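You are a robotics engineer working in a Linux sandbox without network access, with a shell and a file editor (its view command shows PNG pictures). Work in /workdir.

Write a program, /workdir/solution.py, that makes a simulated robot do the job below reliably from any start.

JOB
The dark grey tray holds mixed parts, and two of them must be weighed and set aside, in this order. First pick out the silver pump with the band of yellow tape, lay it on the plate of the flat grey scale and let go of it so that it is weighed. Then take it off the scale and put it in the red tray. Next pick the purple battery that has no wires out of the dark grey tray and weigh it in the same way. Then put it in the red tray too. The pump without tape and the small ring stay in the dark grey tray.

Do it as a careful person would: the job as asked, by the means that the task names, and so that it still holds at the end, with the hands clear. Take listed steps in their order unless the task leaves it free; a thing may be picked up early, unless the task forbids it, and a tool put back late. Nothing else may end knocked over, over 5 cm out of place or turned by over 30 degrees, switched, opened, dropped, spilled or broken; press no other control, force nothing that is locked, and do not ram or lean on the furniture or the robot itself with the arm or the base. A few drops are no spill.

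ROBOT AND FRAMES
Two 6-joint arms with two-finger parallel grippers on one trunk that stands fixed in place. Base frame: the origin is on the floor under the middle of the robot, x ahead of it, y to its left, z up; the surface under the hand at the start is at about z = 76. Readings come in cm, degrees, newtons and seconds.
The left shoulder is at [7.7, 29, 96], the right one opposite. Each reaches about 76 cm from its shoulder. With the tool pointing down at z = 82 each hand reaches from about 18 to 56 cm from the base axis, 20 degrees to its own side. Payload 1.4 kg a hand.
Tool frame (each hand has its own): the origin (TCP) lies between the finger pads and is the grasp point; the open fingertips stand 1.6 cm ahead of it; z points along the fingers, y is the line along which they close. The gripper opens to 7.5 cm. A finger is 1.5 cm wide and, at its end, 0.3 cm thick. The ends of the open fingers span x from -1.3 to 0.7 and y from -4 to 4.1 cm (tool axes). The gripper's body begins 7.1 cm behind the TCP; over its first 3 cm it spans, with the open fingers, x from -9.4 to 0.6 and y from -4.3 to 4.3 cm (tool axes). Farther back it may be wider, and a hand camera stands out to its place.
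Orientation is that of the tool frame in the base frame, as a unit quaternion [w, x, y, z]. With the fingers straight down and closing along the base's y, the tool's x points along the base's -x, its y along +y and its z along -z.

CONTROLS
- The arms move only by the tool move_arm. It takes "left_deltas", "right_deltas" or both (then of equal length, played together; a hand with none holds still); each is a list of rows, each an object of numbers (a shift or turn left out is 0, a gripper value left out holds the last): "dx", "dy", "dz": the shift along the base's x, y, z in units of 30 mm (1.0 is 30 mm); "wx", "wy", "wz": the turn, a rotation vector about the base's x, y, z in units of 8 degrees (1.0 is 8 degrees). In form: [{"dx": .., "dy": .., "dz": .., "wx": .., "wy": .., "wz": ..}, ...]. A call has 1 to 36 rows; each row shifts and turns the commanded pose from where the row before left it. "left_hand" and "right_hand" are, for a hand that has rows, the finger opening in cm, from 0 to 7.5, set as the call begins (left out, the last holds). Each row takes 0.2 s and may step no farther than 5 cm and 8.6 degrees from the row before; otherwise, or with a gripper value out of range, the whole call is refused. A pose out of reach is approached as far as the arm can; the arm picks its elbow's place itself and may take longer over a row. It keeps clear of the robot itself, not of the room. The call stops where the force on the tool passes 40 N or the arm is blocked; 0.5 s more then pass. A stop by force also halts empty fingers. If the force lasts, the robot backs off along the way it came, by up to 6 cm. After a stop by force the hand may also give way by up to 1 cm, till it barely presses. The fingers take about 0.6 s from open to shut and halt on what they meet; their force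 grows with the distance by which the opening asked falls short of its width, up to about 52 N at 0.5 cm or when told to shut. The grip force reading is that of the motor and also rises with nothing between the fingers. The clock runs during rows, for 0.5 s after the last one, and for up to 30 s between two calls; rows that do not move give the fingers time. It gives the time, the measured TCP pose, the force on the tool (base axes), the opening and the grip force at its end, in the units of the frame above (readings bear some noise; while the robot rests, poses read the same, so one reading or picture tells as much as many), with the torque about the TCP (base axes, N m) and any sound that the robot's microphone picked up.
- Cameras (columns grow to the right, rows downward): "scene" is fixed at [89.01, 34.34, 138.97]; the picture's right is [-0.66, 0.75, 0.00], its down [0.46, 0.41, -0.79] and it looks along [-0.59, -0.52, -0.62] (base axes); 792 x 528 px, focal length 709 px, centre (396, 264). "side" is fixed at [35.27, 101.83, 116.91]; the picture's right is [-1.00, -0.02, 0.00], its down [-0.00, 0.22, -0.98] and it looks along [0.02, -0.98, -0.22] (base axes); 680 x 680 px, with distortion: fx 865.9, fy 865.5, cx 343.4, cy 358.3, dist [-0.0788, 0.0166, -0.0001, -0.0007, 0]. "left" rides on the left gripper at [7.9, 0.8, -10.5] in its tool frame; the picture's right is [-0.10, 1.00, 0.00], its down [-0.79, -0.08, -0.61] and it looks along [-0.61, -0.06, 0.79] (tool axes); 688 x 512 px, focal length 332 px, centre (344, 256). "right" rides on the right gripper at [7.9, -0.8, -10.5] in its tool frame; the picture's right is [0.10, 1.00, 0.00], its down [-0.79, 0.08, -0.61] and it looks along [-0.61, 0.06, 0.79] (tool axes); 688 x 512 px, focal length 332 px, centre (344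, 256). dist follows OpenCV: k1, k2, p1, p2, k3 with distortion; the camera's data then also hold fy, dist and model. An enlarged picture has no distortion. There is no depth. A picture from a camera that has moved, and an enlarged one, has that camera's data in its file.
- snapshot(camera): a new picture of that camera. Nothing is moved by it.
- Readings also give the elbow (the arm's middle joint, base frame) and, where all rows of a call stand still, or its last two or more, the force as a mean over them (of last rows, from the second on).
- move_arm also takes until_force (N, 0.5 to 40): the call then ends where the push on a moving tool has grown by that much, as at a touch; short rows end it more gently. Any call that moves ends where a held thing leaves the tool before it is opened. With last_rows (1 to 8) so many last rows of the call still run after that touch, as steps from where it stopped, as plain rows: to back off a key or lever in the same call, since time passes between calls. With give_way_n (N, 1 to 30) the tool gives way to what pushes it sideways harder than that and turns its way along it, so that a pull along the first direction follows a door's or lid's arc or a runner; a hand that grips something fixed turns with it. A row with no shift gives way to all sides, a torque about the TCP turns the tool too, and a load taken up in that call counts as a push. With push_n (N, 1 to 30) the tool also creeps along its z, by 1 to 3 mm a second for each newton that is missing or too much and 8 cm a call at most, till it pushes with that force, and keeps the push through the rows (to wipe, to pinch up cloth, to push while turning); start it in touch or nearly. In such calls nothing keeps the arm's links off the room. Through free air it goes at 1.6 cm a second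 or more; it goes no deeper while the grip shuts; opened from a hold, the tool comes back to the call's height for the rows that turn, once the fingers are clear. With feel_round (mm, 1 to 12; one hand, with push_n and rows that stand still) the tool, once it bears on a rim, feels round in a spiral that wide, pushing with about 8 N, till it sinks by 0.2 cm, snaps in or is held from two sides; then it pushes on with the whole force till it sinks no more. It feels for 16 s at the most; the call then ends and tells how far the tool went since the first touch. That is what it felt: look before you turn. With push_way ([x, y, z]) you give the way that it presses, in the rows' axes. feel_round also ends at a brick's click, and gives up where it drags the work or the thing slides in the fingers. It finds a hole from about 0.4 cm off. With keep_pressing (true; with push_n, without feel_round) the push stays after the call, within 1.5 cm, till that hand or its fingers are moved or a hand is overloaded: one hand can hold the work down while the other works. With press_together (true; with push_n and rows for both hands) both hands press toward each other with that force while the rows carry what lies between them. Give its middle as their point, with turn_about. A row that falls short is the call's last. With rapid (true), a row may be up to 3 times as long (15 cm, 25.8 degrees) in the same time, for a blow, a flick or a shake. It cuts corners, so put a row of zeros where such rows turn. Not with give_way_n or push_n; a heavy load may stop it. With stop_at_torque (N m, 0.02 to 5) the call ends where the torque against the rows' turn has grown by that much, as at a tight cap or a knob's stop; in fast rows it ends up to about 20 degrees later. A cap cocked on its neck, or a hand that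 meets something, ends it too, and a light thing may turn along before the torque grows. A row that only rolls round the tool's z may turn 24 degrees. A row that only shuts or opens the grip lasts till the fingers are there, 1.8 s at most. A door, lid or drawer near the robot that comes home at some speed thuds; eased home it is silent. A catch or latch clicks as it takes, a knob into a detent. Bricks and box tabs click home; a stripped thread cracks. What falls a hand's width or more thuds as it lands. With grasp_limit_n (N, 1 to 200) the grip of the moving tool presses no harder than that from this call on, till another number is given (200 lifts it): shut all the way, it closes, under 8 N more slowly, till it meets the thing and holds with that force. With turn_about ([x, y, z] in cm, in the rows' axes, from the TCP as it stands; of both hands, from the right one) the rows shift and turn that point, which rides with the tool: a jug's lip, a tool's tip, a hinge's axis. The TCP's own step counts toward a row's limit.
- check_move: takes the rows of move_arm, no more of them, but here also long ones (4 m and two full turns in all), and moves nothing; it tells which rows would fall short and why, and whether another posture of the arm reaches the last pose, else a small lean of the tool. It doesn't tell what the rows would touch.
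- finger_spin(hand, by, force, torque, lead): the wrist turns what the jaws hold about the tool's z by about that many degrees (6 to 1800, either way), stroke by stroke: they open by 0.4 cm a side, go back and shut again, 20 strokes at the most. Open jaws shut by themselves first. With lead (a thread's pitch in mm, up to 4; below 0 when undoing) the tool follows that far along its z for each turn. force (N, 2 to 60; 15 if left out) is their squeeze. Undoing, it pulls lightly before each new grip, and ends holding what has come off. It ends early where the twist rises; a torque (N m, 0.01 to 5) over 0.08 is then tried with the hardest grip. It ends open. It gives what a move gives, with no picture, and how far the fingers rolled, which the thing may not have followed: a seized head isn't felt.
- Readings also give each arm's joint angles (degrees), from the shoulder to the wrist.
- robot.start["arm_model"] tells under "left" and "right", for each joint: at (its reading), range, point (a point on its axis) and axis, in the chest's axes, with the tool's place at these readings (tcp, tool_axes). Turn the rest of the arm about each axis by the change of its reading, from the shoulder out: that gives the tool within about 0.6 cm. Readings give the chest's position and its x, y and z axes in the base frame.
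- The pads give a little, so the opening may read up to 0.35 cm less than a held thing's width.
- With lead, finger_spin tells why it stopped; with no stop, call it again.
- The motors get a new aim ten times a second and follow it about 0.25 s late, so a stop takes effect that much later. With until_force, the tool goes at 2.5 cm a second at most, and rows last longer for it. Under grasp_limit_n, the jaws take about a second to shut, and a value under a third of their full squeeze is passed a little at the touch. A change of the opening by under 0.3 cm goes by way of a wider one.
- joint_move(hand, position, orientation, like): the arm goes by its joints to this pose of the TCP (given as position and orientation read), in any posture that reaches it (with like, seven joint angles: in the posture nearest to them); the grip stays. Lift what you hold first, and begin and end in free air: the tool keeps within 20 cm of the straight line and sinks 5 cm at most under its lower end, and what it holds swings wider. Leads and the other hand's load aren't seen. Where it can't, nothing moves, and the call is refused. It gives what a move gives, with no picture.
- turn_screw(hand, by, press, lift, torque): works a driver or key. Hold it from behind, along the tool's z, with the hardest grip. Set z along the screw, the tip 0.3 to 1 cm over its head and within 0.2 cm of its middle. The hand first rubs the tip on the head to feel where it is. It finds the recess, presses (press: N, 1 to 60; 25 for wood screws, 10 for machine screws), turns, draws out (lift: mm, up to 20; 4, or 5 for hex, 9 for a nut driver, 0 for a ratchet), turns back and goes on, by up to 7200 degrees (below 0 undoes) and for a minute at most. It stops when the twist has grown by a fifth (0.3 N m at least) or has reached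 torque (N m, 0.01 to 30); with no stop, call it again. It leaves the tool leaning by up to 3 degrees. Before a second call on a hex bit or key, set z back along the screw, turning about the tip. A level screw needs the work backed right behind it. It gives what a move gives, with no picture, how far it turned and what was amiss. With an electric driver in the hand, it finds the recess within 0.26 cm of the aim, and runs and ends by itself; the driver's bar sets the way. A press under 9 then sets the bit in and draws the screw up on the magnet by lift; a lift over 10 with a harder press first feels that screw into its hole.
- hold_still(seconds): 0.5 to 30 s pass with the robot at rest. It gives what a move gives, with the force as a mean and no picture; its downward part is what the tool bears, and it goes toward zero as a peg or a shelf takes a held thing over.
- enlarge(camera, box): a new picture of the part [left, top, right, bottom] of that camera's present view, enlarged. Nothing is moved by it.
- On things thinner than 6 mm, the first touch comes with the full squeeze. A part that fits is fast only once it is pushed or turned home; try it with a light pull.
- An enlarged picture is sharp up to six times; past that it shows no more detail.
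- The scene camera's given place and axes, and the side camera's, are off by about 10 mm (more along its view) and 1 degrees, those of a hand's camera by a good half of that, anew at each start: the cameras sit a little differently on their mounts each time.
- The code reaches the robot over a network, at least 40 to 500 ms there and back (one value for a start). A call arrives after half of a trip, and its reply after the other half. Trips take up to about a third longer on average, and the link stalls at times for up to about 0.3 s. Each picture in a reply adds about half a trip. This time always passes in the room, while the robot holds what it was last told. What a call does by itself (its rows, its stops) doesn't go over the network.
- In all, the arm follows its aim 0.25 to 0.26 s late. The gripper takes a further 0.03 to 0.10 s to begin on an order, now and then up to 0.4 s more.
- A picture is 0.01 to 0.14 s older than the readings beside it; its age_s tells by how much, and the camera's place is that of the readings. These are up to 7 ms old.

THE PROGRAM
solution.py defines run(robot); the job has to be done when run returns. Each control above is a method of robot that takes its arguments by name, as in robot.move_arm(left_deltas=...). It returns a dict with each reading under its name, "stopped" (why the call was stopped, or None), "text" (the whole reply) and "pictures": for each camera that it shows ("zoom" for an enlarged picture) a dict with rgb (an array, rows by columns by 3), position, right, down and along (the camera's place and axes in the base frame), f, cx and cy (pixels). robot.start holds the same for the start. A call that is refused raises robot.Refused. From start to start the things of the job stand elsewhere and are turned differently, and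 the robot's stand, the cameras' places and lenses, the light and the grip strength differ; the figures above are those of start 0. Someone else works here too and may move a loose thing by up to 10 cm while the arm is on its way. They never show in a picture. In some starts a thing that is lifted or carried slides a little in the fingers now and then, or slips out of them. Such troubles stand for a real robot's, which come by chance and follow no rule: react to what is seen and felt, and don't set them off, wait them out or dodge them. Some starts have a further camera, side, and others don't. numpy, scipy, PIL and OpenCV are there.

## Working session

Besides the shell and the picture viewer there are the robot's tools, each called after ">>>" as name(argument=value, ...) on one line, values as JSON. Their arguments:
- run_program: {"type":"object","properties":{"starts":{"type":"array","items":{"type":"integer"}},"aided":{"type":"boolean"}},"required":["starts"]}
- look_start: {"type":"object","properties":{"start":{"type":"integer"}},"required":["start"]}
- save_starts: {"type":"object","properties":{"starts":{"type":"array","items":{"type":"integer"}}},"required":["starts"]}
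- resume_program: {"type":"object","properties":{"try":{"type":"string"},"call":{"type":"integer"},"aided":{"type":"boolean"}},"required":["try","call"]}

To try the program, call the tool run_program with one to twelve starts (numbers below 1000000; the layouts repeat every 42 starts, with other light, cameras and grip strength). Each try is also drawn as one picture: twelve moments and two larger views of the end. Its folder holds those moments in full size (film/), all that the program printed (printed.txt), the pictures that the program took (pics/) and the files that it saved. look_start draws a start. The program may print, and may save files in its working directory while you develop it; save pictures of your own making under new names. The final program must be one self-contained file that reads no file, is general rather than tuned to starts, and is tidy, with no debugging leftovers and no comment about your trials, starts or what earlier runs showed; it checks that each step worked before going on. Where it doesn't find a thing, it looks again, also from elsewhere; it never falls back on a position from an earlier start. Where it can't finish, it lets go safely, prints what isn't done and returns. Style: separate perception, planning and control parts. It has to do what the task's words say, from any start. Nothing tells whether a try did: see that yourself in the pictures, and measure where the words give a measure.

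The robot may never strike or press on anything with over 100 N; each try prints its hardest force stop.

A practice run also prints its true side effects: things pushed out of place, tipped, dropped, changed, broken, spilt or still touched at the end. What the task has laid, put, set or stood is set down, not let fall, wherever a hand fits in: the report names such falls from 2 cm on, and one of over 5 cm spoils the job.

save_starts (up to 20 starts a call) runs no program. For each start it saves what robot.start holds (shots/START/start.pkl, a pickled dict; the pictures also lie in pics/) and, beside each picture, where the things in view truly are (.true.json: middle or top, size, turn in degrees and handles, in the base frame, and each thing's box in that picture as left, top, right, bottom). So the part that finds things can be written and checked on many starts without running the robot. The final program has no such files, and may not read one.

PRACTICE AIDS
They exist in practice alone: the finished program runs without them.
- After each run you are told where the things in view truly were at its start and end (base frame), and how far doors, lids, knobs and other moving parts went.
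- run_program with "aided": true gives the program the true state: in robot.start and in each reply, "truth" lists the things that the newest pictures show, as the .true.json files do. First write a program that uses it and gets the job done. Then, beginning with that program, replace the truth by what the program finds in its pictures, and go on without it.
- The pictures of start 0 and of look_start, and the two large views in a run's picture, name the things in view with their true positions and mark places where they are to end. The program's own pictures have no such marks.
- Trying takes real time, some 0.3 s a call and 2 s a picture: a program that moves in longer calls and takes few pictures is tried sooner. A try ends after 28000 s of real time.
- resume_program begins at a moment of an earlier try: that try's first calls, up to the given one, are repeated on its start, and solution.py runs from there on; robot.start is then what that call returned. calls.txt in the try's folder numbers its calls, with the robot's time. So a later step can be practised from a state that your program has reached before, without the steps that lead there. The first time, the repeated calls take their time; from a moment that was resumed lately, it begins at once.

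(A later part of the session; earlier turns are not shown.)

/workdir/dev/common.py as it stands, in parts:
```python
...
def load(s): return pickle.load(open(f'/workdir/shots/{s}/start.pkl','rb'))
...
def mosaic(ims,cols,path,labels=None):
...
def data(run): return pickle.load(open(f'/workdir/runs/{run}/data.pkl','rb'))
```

```bash
cd /workdir; cat dev/build.py dev/common.py dev/t3.py dev/t4.py dev/base0.py; cat solution.py
```

```text
import glob,sys
src=''.join(open(f).read() for f in sorted(glob.glob('/workdir/src/[0-9]*.py')))
open('/workdir/dev/sol.py','w').write(src)
if len(sys.argv)>1:
    open('/workdir/solution.py','w').write(src+(open('/workdir/src/devlog.py').read() if sys.argv[1]=='dev' else ''))
import pickle, json, glob, os, numpy as np, cv2
def load(s): return pickle.load(open(f'/workdir/shots/{s}/start.pkl','rb'))
def truth(s):
    T={}
    for f in glob.glob(f'/workdir/shots/{s}/pics/*.true.json'):
        for t in json.load(open(f))['things']: T[t['name']]=t
    return T
def mosaic(ims,cols,path,labels=None):
    h=max(i.shape[0] for i in ims); w=max(i.shape[1] for i in ims)
    rows=(len(ims)+cols-1)//cols
    M=np.zeros((rows*h,cols*w,3),np.uint8)
    for k,i in enumerate(ims):
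        i=np.ascontiguousarray(i).copy()
        if labels: cv2.putText(i,str(labels[k]),(4,16),0,0.55,(255,255,0),2)
        M[k//cols*h:k//cols*h+i.shape[0],k%cols*w:k%cols*w+i.shape[1]]=i
    cv2.imwrite(path,M[...,::-1])
def data(run): return pickle.load(open(f'/workdir/runs/{run}/data.pkl','rb'))
from common import *; from p1 import *
np.set_printoptions(precision=2,suppress=True,linewidth=200)
def tri(obs):
    A=np.zeros((3,3));b=np.zeros(3)
    for s,u,v in obs:
        P=load(s)['pictures']['scene']; d=unit(P['along']+P['right']*(u-P['cx'])/P['f']+P['down']*(v-P['cy'])/P['f']); M=np.eye(3)-np.outer(d,d); A+=M;b+=M@P['position']
    return np.linalg.solve(A,b)
print('beam top front right corner',tri([(5,203,131),(21,197,114.5),(16,103,140),(1,384,150),(0,332,116)]))
print('beam bottom',tri([(5,207,158),(21,203,141),(16,105,227-0),(0,333,148)][:2]+[(0,333,148)]))
class Arm:
    """The kinematics of one arm: a turning base, three pitch joints and a two-joint wrist."""

    def __init__(self, model, chest):
        moving = [k for k, (low, high) in enumerate(model['range']) if high > low]
        self.limits = np.array(model['range'])[moving]
        self.zero = np.array(model['at'])[moving]
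        points = apply(chest, np.array(model['point'])[moving])
        axes = np.array(model['axis'])[moving] @ chest[:3, :3].T
        tool = chest @ pose(np.transpose(model['tool_axes']), model['tcp'])
        wrist = points[5] + axes[5] * ((points[4] - points[5]) @ axes[5])
        self.base = points[0]
        self.wrist_in_tool = apply(inv(tool), wrist[None])[0]
        outward = unit((wrist - self.base) * [1, 1, 0])
        across = np.cross([0, 0, 1], outward)
        chain = (np.vstack([points[1:4], wrist]) - self.base) @ (outward + [0, 0, 1j])
        self.shoulder, self.links = chain[0], np.diff(chain)
        self.reference = 0
        self.hand_link = self.links[2] / (np.cross(tool[:3, 2], across) @ (outward + [0, 0, 1j]))
        self.signs = np.sign([axes[0, 2], *(axes[1:4] @ -across), axes[4] @ np.cross(tool[:3, 2], across), axes[5] @ tool[:3, 2]])
        self.reference = self.angles(tool)

    def angles(self, tools):
        wrist = tools[..., :3, :3] @ self.wrist_in_tool + tools[..., :3, 3] - self.base
        outward = unit(wrist * [1, 1, 0])
        across, plane = np.cross([0, 0, 1], outward), outward + [0, 0, 1j]
        hinge = unit(np.cross(tools[..., :3, 2], across))
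        hand = self.hand_link * (hinge * plane).sum(-1)
        span = (wrist * plane).sum(-1) - hand - self.shoulder
        upper, fore, length = abs(self.links[0]), abs(self.links[1]), abs(span)
        upper_way = np.angle(span) + np.arccos(np.clip((upper ** 2 + length ** 2 - fore ** 2) / (2 * upper * length), -1, 1))
        fore_way = np.angle(span - upper * np.exp(1j * upper_way))
        return np.degrees(np.stack([
            np.arctan2(outward[..., 1], outward[..., 0]), upper_way, fore_way - upper_way, np.angle(hand) - fore_way,
            np.arcsin((tools[..., :3, 2] * across).sum(-1)),
            np.arctan2((tools[..., :3, 1] * hinge).sum(-1), -(tools[..., :3, 0] * hinge).sum(-1))], -1))
    def joints(self, tools):
        return self.zero + self.signs * (self.angles(tools) - self.reference)
D=data('004_start7'); S=D['start']
for h in ('left','right'):
    A=Arm(S['arm_model'][h],pose(np.transpose(S['chest axes']),S['chest position'])); print(A.signs,A.wrist_in_tool,abs(A.links))
    for l in D['log']:
        if l['hand']==h and l['tag'] in('bat','pump','scale','red'): print(A.joints(tool_pose(l['read'],h)),np.delete(l['read'][h+'_joint angles'],2))
from common import *; from sol import *; import sol,time,sys
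np.set_printoptions(precision=2,suppress=True,linewidth=200)
def tool_pose(r,h):
    w,x,y,z=r[h+'_orientation']; return pose(Rotation.from_quat([x,y,z,w]).as_matrix(),r[h+'_position'])
yaw=lambda T:np.degrees(np.arctan2(T[1,0],T[0,0]))
log=[]
o=Eye._fit_fixture
def w(self,*a):
    r=o(self,*a); log.append(r); return r
Eye._fit_fixture=w
for s in range(int(sys.argv[1]),int(sys.argv[2])):
    S=load(s); T=truth(s)
    for h in ('left','right'):
        t0=time.time()
        P=Picture(S['pictures'][h]); e=Eye(tool_pose(S,h),P); ok=e.calibrate([P]); P=e.past_gripper(P,7.5)
        out='%d %s %s'%(s,h[0],'' if ok else 'NOCAL')
        F=[]
        for n,f in (('pump tray',Tray('d','grey')),('bench scale',Scale()),('reject tray',Tray('r','red'))):
            log.clear(); ok=e.detect(P,f); t=T[n]
            out+=' |'+n[0]+' '+' '.join('%.0f/%.0f/%.0f'%(100*r.support,100*r.tint,100*r.shown) for r in log)
            if ok:
                F.append(f); d=norm(f.place[:2,3]-t['centre'][:2]); m=360 if 'scale' in n else 180; a=(yaw(f.place)-t['yaw']-90+m/2)%m-m/2
                out+=' OK %.1f %.0f'%(d,a)+(' BAD' if d>3 or abs(a)>8 else '')
        for n,p in (('yellow-taped pump',Part('p','yellow',1.2,3.04,(-2.5,-.28),(2.16,),2.96)),('bare battery cell',Part('b','purple',.72,2.48,(-2.48,2.48)))):
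            for hd,loc,sc in e.detect_part(P,p,F+[Bench]):
                W=hd.place@loc; c=W[:2,3]+W[:2,0]*(1.29 if p.nozzle else 0); m=360 if p.nozzle else 180
                out+=' |%s %s %.1f %.0f'%(p.name,hd.name,norm(c-T[n]['centre'][:2]),(yaw(W)-T[n]['yaw']+m/2)%m-m/2)
        print(out,'(%.0fs)'%(time.time()-t0),flush=True)
import numpy as np, pickle
from scipy.spatial.transform import Rotation as Rot
def pose(r,h):
    q=r[h+'_orientation']; return np.array(r[h+'_position']), Rot.from_quat([q[1],q[2],q[3],q[0]]).as_matrix()
DOWN=np.diag([-1.,1,-1])
def orient(yaw,pitch=0,roll=0):
    return (Rot.from_euler('z',yaw,degrees=True)*Rot.from_euler('x',roll,degrees=True)*Rot.from_euler('y',-pitch,degrees=True)).as_matrix()@DOWN
def rows(dp,rv,n=None):
    n=n or max(1,int(np.ceil(max(np.linalg.norm(dp)/3,np.linalg.norm(rv)/7))))
    return [dict(dx=dp[0]/3/n,dy=dp[1]/3/n,dz=dp[2]/3/n,wx=rv[0]/8/n,wy=rv[1]/8/n,wz=rv[2]/8/n)]*n
class B:
    def __init__(s,robot):
        s.r=robot; s.last=robot.start; s.log=[]
    def go(s,h,p,R,w=None):
        p0,R0=pose(s.last,h)
        rv=Rot.from_matrix(R@R0.T).as_rotvec(degrees=True)
        kw={h+'_deltas':rows(np.array(p)-p0,rv)+[{}]*2}
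        if w is not None: kw[h+'_hand']=w
        s.last=s.r.move_arm(**kw)
        p1,R1=pose(s.last,h)
        print(h,np.round(p,1),np.round(p1-p,2),np.round(Rot.from_matrix(R1@R.T).as_rotvec(degrees=True),1),s.last[h+'_joint angles'],s.last['stopped'])
    def snap(s,h,tag,box=None):
        r=s.r.snapshot(camera=h) if box is None else s.r.enlarge(camera=h,box=box)
        P=list(r['pictures'].values())[0]
        s.log.append(dict(tag=tag,hand=h,pic=P,read={k:v for k,v in s.last.items() if k not in('pictures','text','truth')}))
    def save(s):
        pickle.dump(dict(log=s.log,truth=s.r.start['truth'],start={k:v for k,v in s.r.start.items() if k!='pictures'}),open('data.pkl','wb'))
import numpy as np, pickle
from scipy.spatial.transform import Rotation as Rot
def pose(r,h):
    q=r[h+'_orientation']; return np.array(r[h+'_position']), Rot.from_quat([q[1],q[2],q[3],q[0]]).as_matrix()
DOWN=np.diag([-1.,1,-1])
def orient(yaw,pitch=0,roll=0):
    return (Rot.from_euler('z',yaw,degrees=True)*Rot.from_euler('x',roll,degrees=True)*Rot.from_euler('y',-pitch,degrees=True)).as_matrix()@DOWN
def rows(dp,rv,n=None):
    n=n or max(1,int(np.ceil(max(np.linalg.norm(dp)/3,np.linalg.norm(rv)/7))))
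    return [dict(dx=dp[0]/3/n,dy=dp[1]/3/n,dz=dp[2]/3/n,wx=rv[0]/8/n,wy=rv[1]/8/n,wz=rv[2]/8/n)]*n
class B:
    def __init__(s,robot):
        s.r=robot; s.last=robot.start; s.log=[]
    def go(s,h,p,R,w=None):
        p0,R0=pose(s.last,h)
        rv=Rot.from_matrix(R@R0.T).as_rotvec(degrees=True)
        kw={h+'_deltas':rows(np.array(p)-p0,rv)+[{}]*2}
        if w is not None: kw[h+'_hand']=w
        s.last=s.r.move_arm(**kw)
        p1,R1=pose(s.last,h)
        print(h,np.round(p,1),np.round(p1-p,2),np.round(Rot.from_matrix(R1@R.T).as_rotvec(degrees=True),1),s.last[h+'_joint angles'],s.last['stopped'])
    def snap(s,h,tag,box=None):
        r=s.r.snapshot(camera=h) if box is None else s.r.enlarge(camera=h,box=box)
        P=list(r['pictures'].values())[0]
        s.log.append(dict(tag=tag,hand=h,pic=P,read={k:v for k,v in s.last.items() if k not in('pictures','text','truth')}))
    def save(s):
        pickle.dump(dict(log=s.log,truth=s.r.start['truth'],start={k:v for k,v in s.r.start.items() if k!='pictures'}),open('data.pkl','wb'))
def run(robot):
    import builtins
    pr=builtins.print; globals()['print']=lambda *a:None
    b=B(robot); T={t['name']:t for t in robot.start['truth']}
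    tray=np.array(T['pump tray']['centre']); pump=np.array(T['yellow-taped pump']['centre'])
    def box(P,X,r):
        d=X-P['position']; z=d@P['along']; u=P['cx']+P['f']*(d@P['right'])/z; v=P['cy']+P['f']*(d@P['down'])/z; k=P['f']*r/z
        return [int(max(0,u-k)),int(max(0,v-k*.75)),int(min(P['rgb'].shape[1],u+k)),int(min(P['rgb'].shape[0],v+k*.75))]
    for h,s in (('right',-1),('left',1)):
        b.go(h,[29,30*s,86],orient(0,-18),7.5)
        for w in (7.5,5,2.5,0.6):
            b.last=robot.move_arm(**{h+'_deltas':[{}]*4,h+'_hand':w})
            b.snap(h,'f%g'%w,[154,170,534,453])
    h='left'
    b.go(h,[30,25,96],orient(0,0),7.5)
    b.go(h,[tray[0]+1,tray[1],92],orient(0,-12),7.5); b.snap(h,'top'); P=b.log[-1]['pic']
    b.snap(h,'topz',box(P,tray+[0,0,1],11)); b.snap(h,'pumpz',box(P,pump,6.5))
    b.go(h,[tray[0]+1,tray[1]-4,90],orient(-75,-5),7.5); b.snap(h,'top2'); P=b.log[-1]['pic']; b.snap(h,'pumpz2',box(P,pump+[1,0,0],7))
    b.go(h,[30,30,96],orient(0,0),7.5)
    h='right'; sc=np.array(T['bench scale']['centre'])
    b.go(h,[30,-20,97],orient(0,0),7.5)
    b.go(h,[sc[0]-4,sc[1],95],orient(0,-3),7.5); b.snap(h,'scale'); P=b.log[-1]['pic']; b.snap(h,'scalez',box(P,sc,17))
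    b.snap('side','sscale',box(robot.start['pictures']['side'],sc,14))
    b.snap('scene','cscale',box(robot.start['pictures']['scene'],sc+[-3,7,0],20))
    b.save()
```

```bash
cd /workdir/dev; python3 -c "
from common import *
D=data('004_start0')
print([(l['tag'],l['hand']) for l in D['log']])
L=[l for l in D['log'] if l['tag'] in ('survey','trayhi','pump','bat','scalehi','scale','redhi','red')]
mosaic([cv2.resize(l['pic']['rgb'],None,fx=.7,fy=.7,interpolation=cv2.INTER_AREA) for l in L[:9]],3,'/tmp/a.png',[l['tag']+l['hand'] for l in L])
for t in D['truth']: print(t)
"; cat ../runs/005_start2/printed.txt | head -30; cat ../runs/005_start2/calls.txt | head
```

```text
[('survey', 'right'), ('f75', 'right'), ('f75z', 'right'), ('f30', 'right'), ('survey', 'left'), ('f75', 'left'), ('f75z', 'left'), ('f30', 'left'), ('trayhi', 'left'), ('pump', 'left'), ('bat', 'left'), ('scalehi', 'left'), ('scale', 'left'), ('scalehi', 'right'), ('scale', 'right'), ('redhi', 'right'), ('red', 'right')]
{'name': 'yellow-taped pump', 'centre': [45.0, 9.5, 77.5], 'size': [9.4, 2.4, 2.4], 'yaw': -4.0, 'tilt': 0, 'foot_top_z': [76.3, 78.7]}
{'name': 'bench scale pan', 'top': [54.8, -5.0, 77.8], 'size': [14.6, 14.0], 'yaw': -90.0}
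{'name': 'reject tray', 'centre': [53.4, -25.7, 78.0], 'size': [11.5, 15.0, 4.0], 'yaw': 158.0, 'tilt': 0, 'foot_top_z': [76.0, 80.0]}
{'name': 'bare battery cell', 'centre': [50.4, 11.9, 77.0], 'size': [5.0, 1.5, 1.4], 'yaw': -89.0, 'tilt': 0, 'foot_top_z': [76.3, 77.7]}
{'name': 'bare pump', 'centre': [44.4, 14.6, 77.5], 'size': [9.4, 2.4, 2.4], 'yaw': 0.0, 'tilt': 0, 'foot_top_z': [76.3, 78.7]}
{'name': 'bench scale tare button', 'centre': [44.4, -10.5, 77.9], 'handles': [[44.4, -10.5, 78.1]], 'moves': 'slides', 'axis': [0.0, 0.0, -1.0], 'now': -0.0, 'shut_open': [0.0, 0.2]}
{'name': 'pump tray', 'centre': [45.0, 12.0, 78.0], 'size': [11.5, 15.0, 4.0], 'yaw': -90.0, 'tilt': 0, 'foot_top_z': [76.0, 80.0]}
{'name': 'spare bottle collar', 'centre': [50.6, 16.1, 77.1], 'size': [2.7, 2.7, 1.7], 'yaw': -90.0, 'tilt': 0, 'foot_top_z': [76.3, 78.0]}
{'name': 'bench scale', 'centre': [53.0, -5.0, 76.9], 'size': [17.0, 22.0, 1.8], 'yaw': -90.0, 'tilt': 0, 'foot_top_z': [76.0, 77.8]}
{'name': 'charger power switch', 'centre': [57.6, 25.0, 80.5], 'handles': [[57.6, 25.0, 81.1]], 'moves': 'turns', 'axis': [0.0, 0.0, -1.0], 'pivot': [57.6, 25.0, 79.5], 'now': 0.0, 'shut_open': [0.0, 90.0]}
{'name': 'charger contact slide', 'centre': [64.0, 33.6, 81.4], 'handles': [[64.0, 33.8, 82.7]], 'moves': 'slides', 'axis': [0.0, 1.0, 0.0], 'now': 1.6, 'shut_open': [0.0, 1.6]}
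1 2.9 s move_arm
2 4.4 s move_arm
3 4.6 s enlarge
4 6.5 s move_arm
5 6.7 s enlarge
6 8.5 s move_arm
7 8.7 s enlarge
8 10.6 s move_arm
9 10.8 s enlarge
10 13.4 s move_arm
```

View /tmp/a.png

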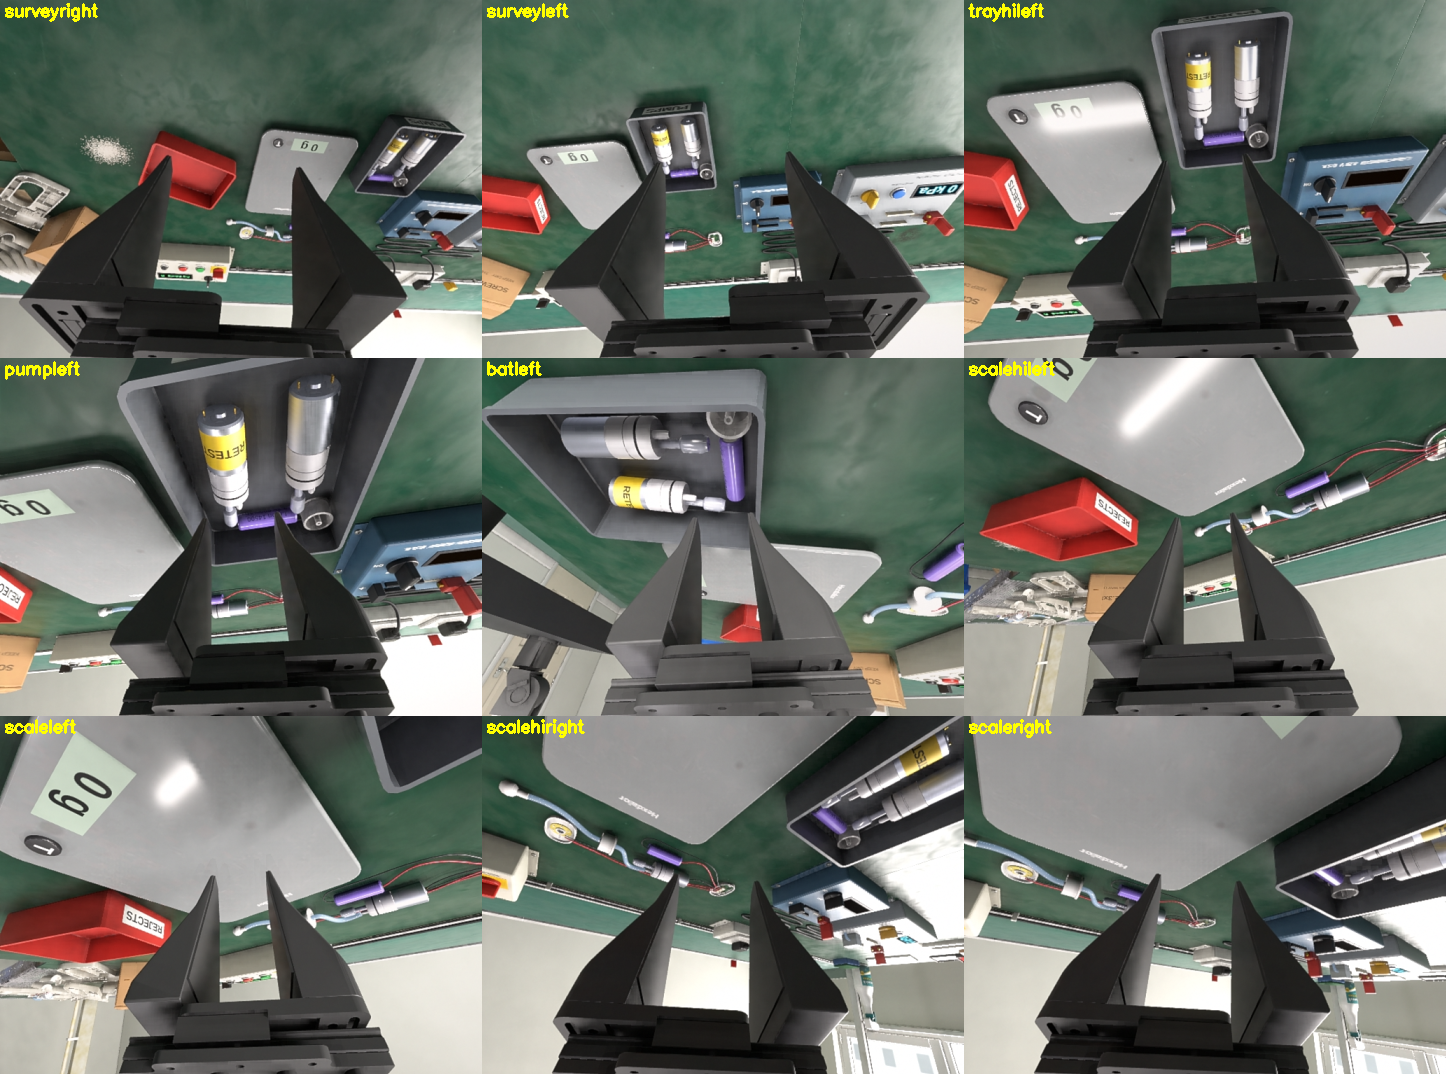

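View /workdir/start0/pics/000_scene.png

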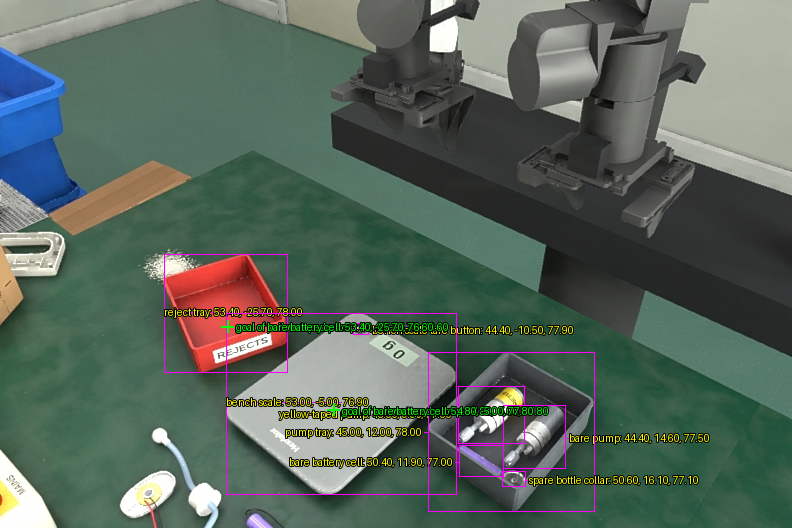

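```bash
cd /workdir/dev; python3 -c "
from common import *
S=load(0)
m=S['arm_model']['left']
for k in m: print(k,np.round(np.array(m[k]),2).tolist() if not isinstance(m[k],str) else m[k])
print([k for k in S])
"; python3 t3.py | tail -12
```

```text
at [30.91, 15.14, 0.0, 84.65, 79.86, 89.56, 30.71]
range [[-148.0, 173.0], [-88.0, 118.0], [0.0, 0.0], [2.0, 175.0], [-88.0, 88.0], [2.0, 178.0], [-118.0, 118.0]]
point [[6.0, 30.0, -4.09], [7.71, 28.97, 0.0], [7.71, 28.97, 0.0], [13.63, 25.43, 25.48], [35.22, 12.5, 27.23], [38.65, 10.45, 19.85], [35.26, 12.45, 16.3]]
axis [[0.0, 0.0, -1.0], [0.51, 0.86, 0.0], [0.0, 0.0, 0.0], [0.51, 0.86, 0.0], [0.51, 0.86, 0.0], [0.86, -0.51, 0.01], [-0.0, 0.01, 1.0]]
beam top front right corner [ 16.87 -41.95  89.31]
beam bottom [ 16.15 -42.91  81.81]
[-1. -1. -1. -1.  1. -1.] [ -4.4   -0.01 -16.63] [26.41 25.22  7.4 ]
[-10.39  -5.68 146.75  20.98 100.42  29.25] [-10.5  -5.8 146.9  20.8 100.3  29.2]
[-27.62  14.82 122.82  45.74  68.27 -71.79] [-27.7  14.9 122.7  45.8  68.2 -71.9]
[ -7.34  17.84 124.02   9.22  90.29   0.16] [ -7.3  17.8 123.9   9.4  90.2   0.2]
[ 1. -1. -1. -1. -1.  1.] [ -4.41   0.   -16.63] [26.4  25.23  7.4 ]
[ 41.55  44.69  73.78  45.69  77.67 -39.32] [ 41.5  44.7  73.7  45.8  77.6 -39.4]Traceback (most recent call last):
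    return bound(*args, **kwds)
numpy._core._exceptions._UFuncOutputCastingError: Cannot cast ufunc 'multiply' output from dtype('float64') to dtype('bool') with casting rule 'same_kind'

During handling of the above exception, another exception occurred:

Traceback (most recent call last):
  File "<string>", line 5, in <module>
    for k in m: print(k,np.round(np.array(m[k]),2).tolist() if not isinstance(m[k],str) else m[k])
                        ~~~~~~~~^^^^^^^^^^^^^^^^^^
numpy._core._exceptions._UFuncOutputCastingError: Cannot cast ufunc 'multiply' output from dtype('float64') to dtype('bool') with casting rule 'same_kind'
```

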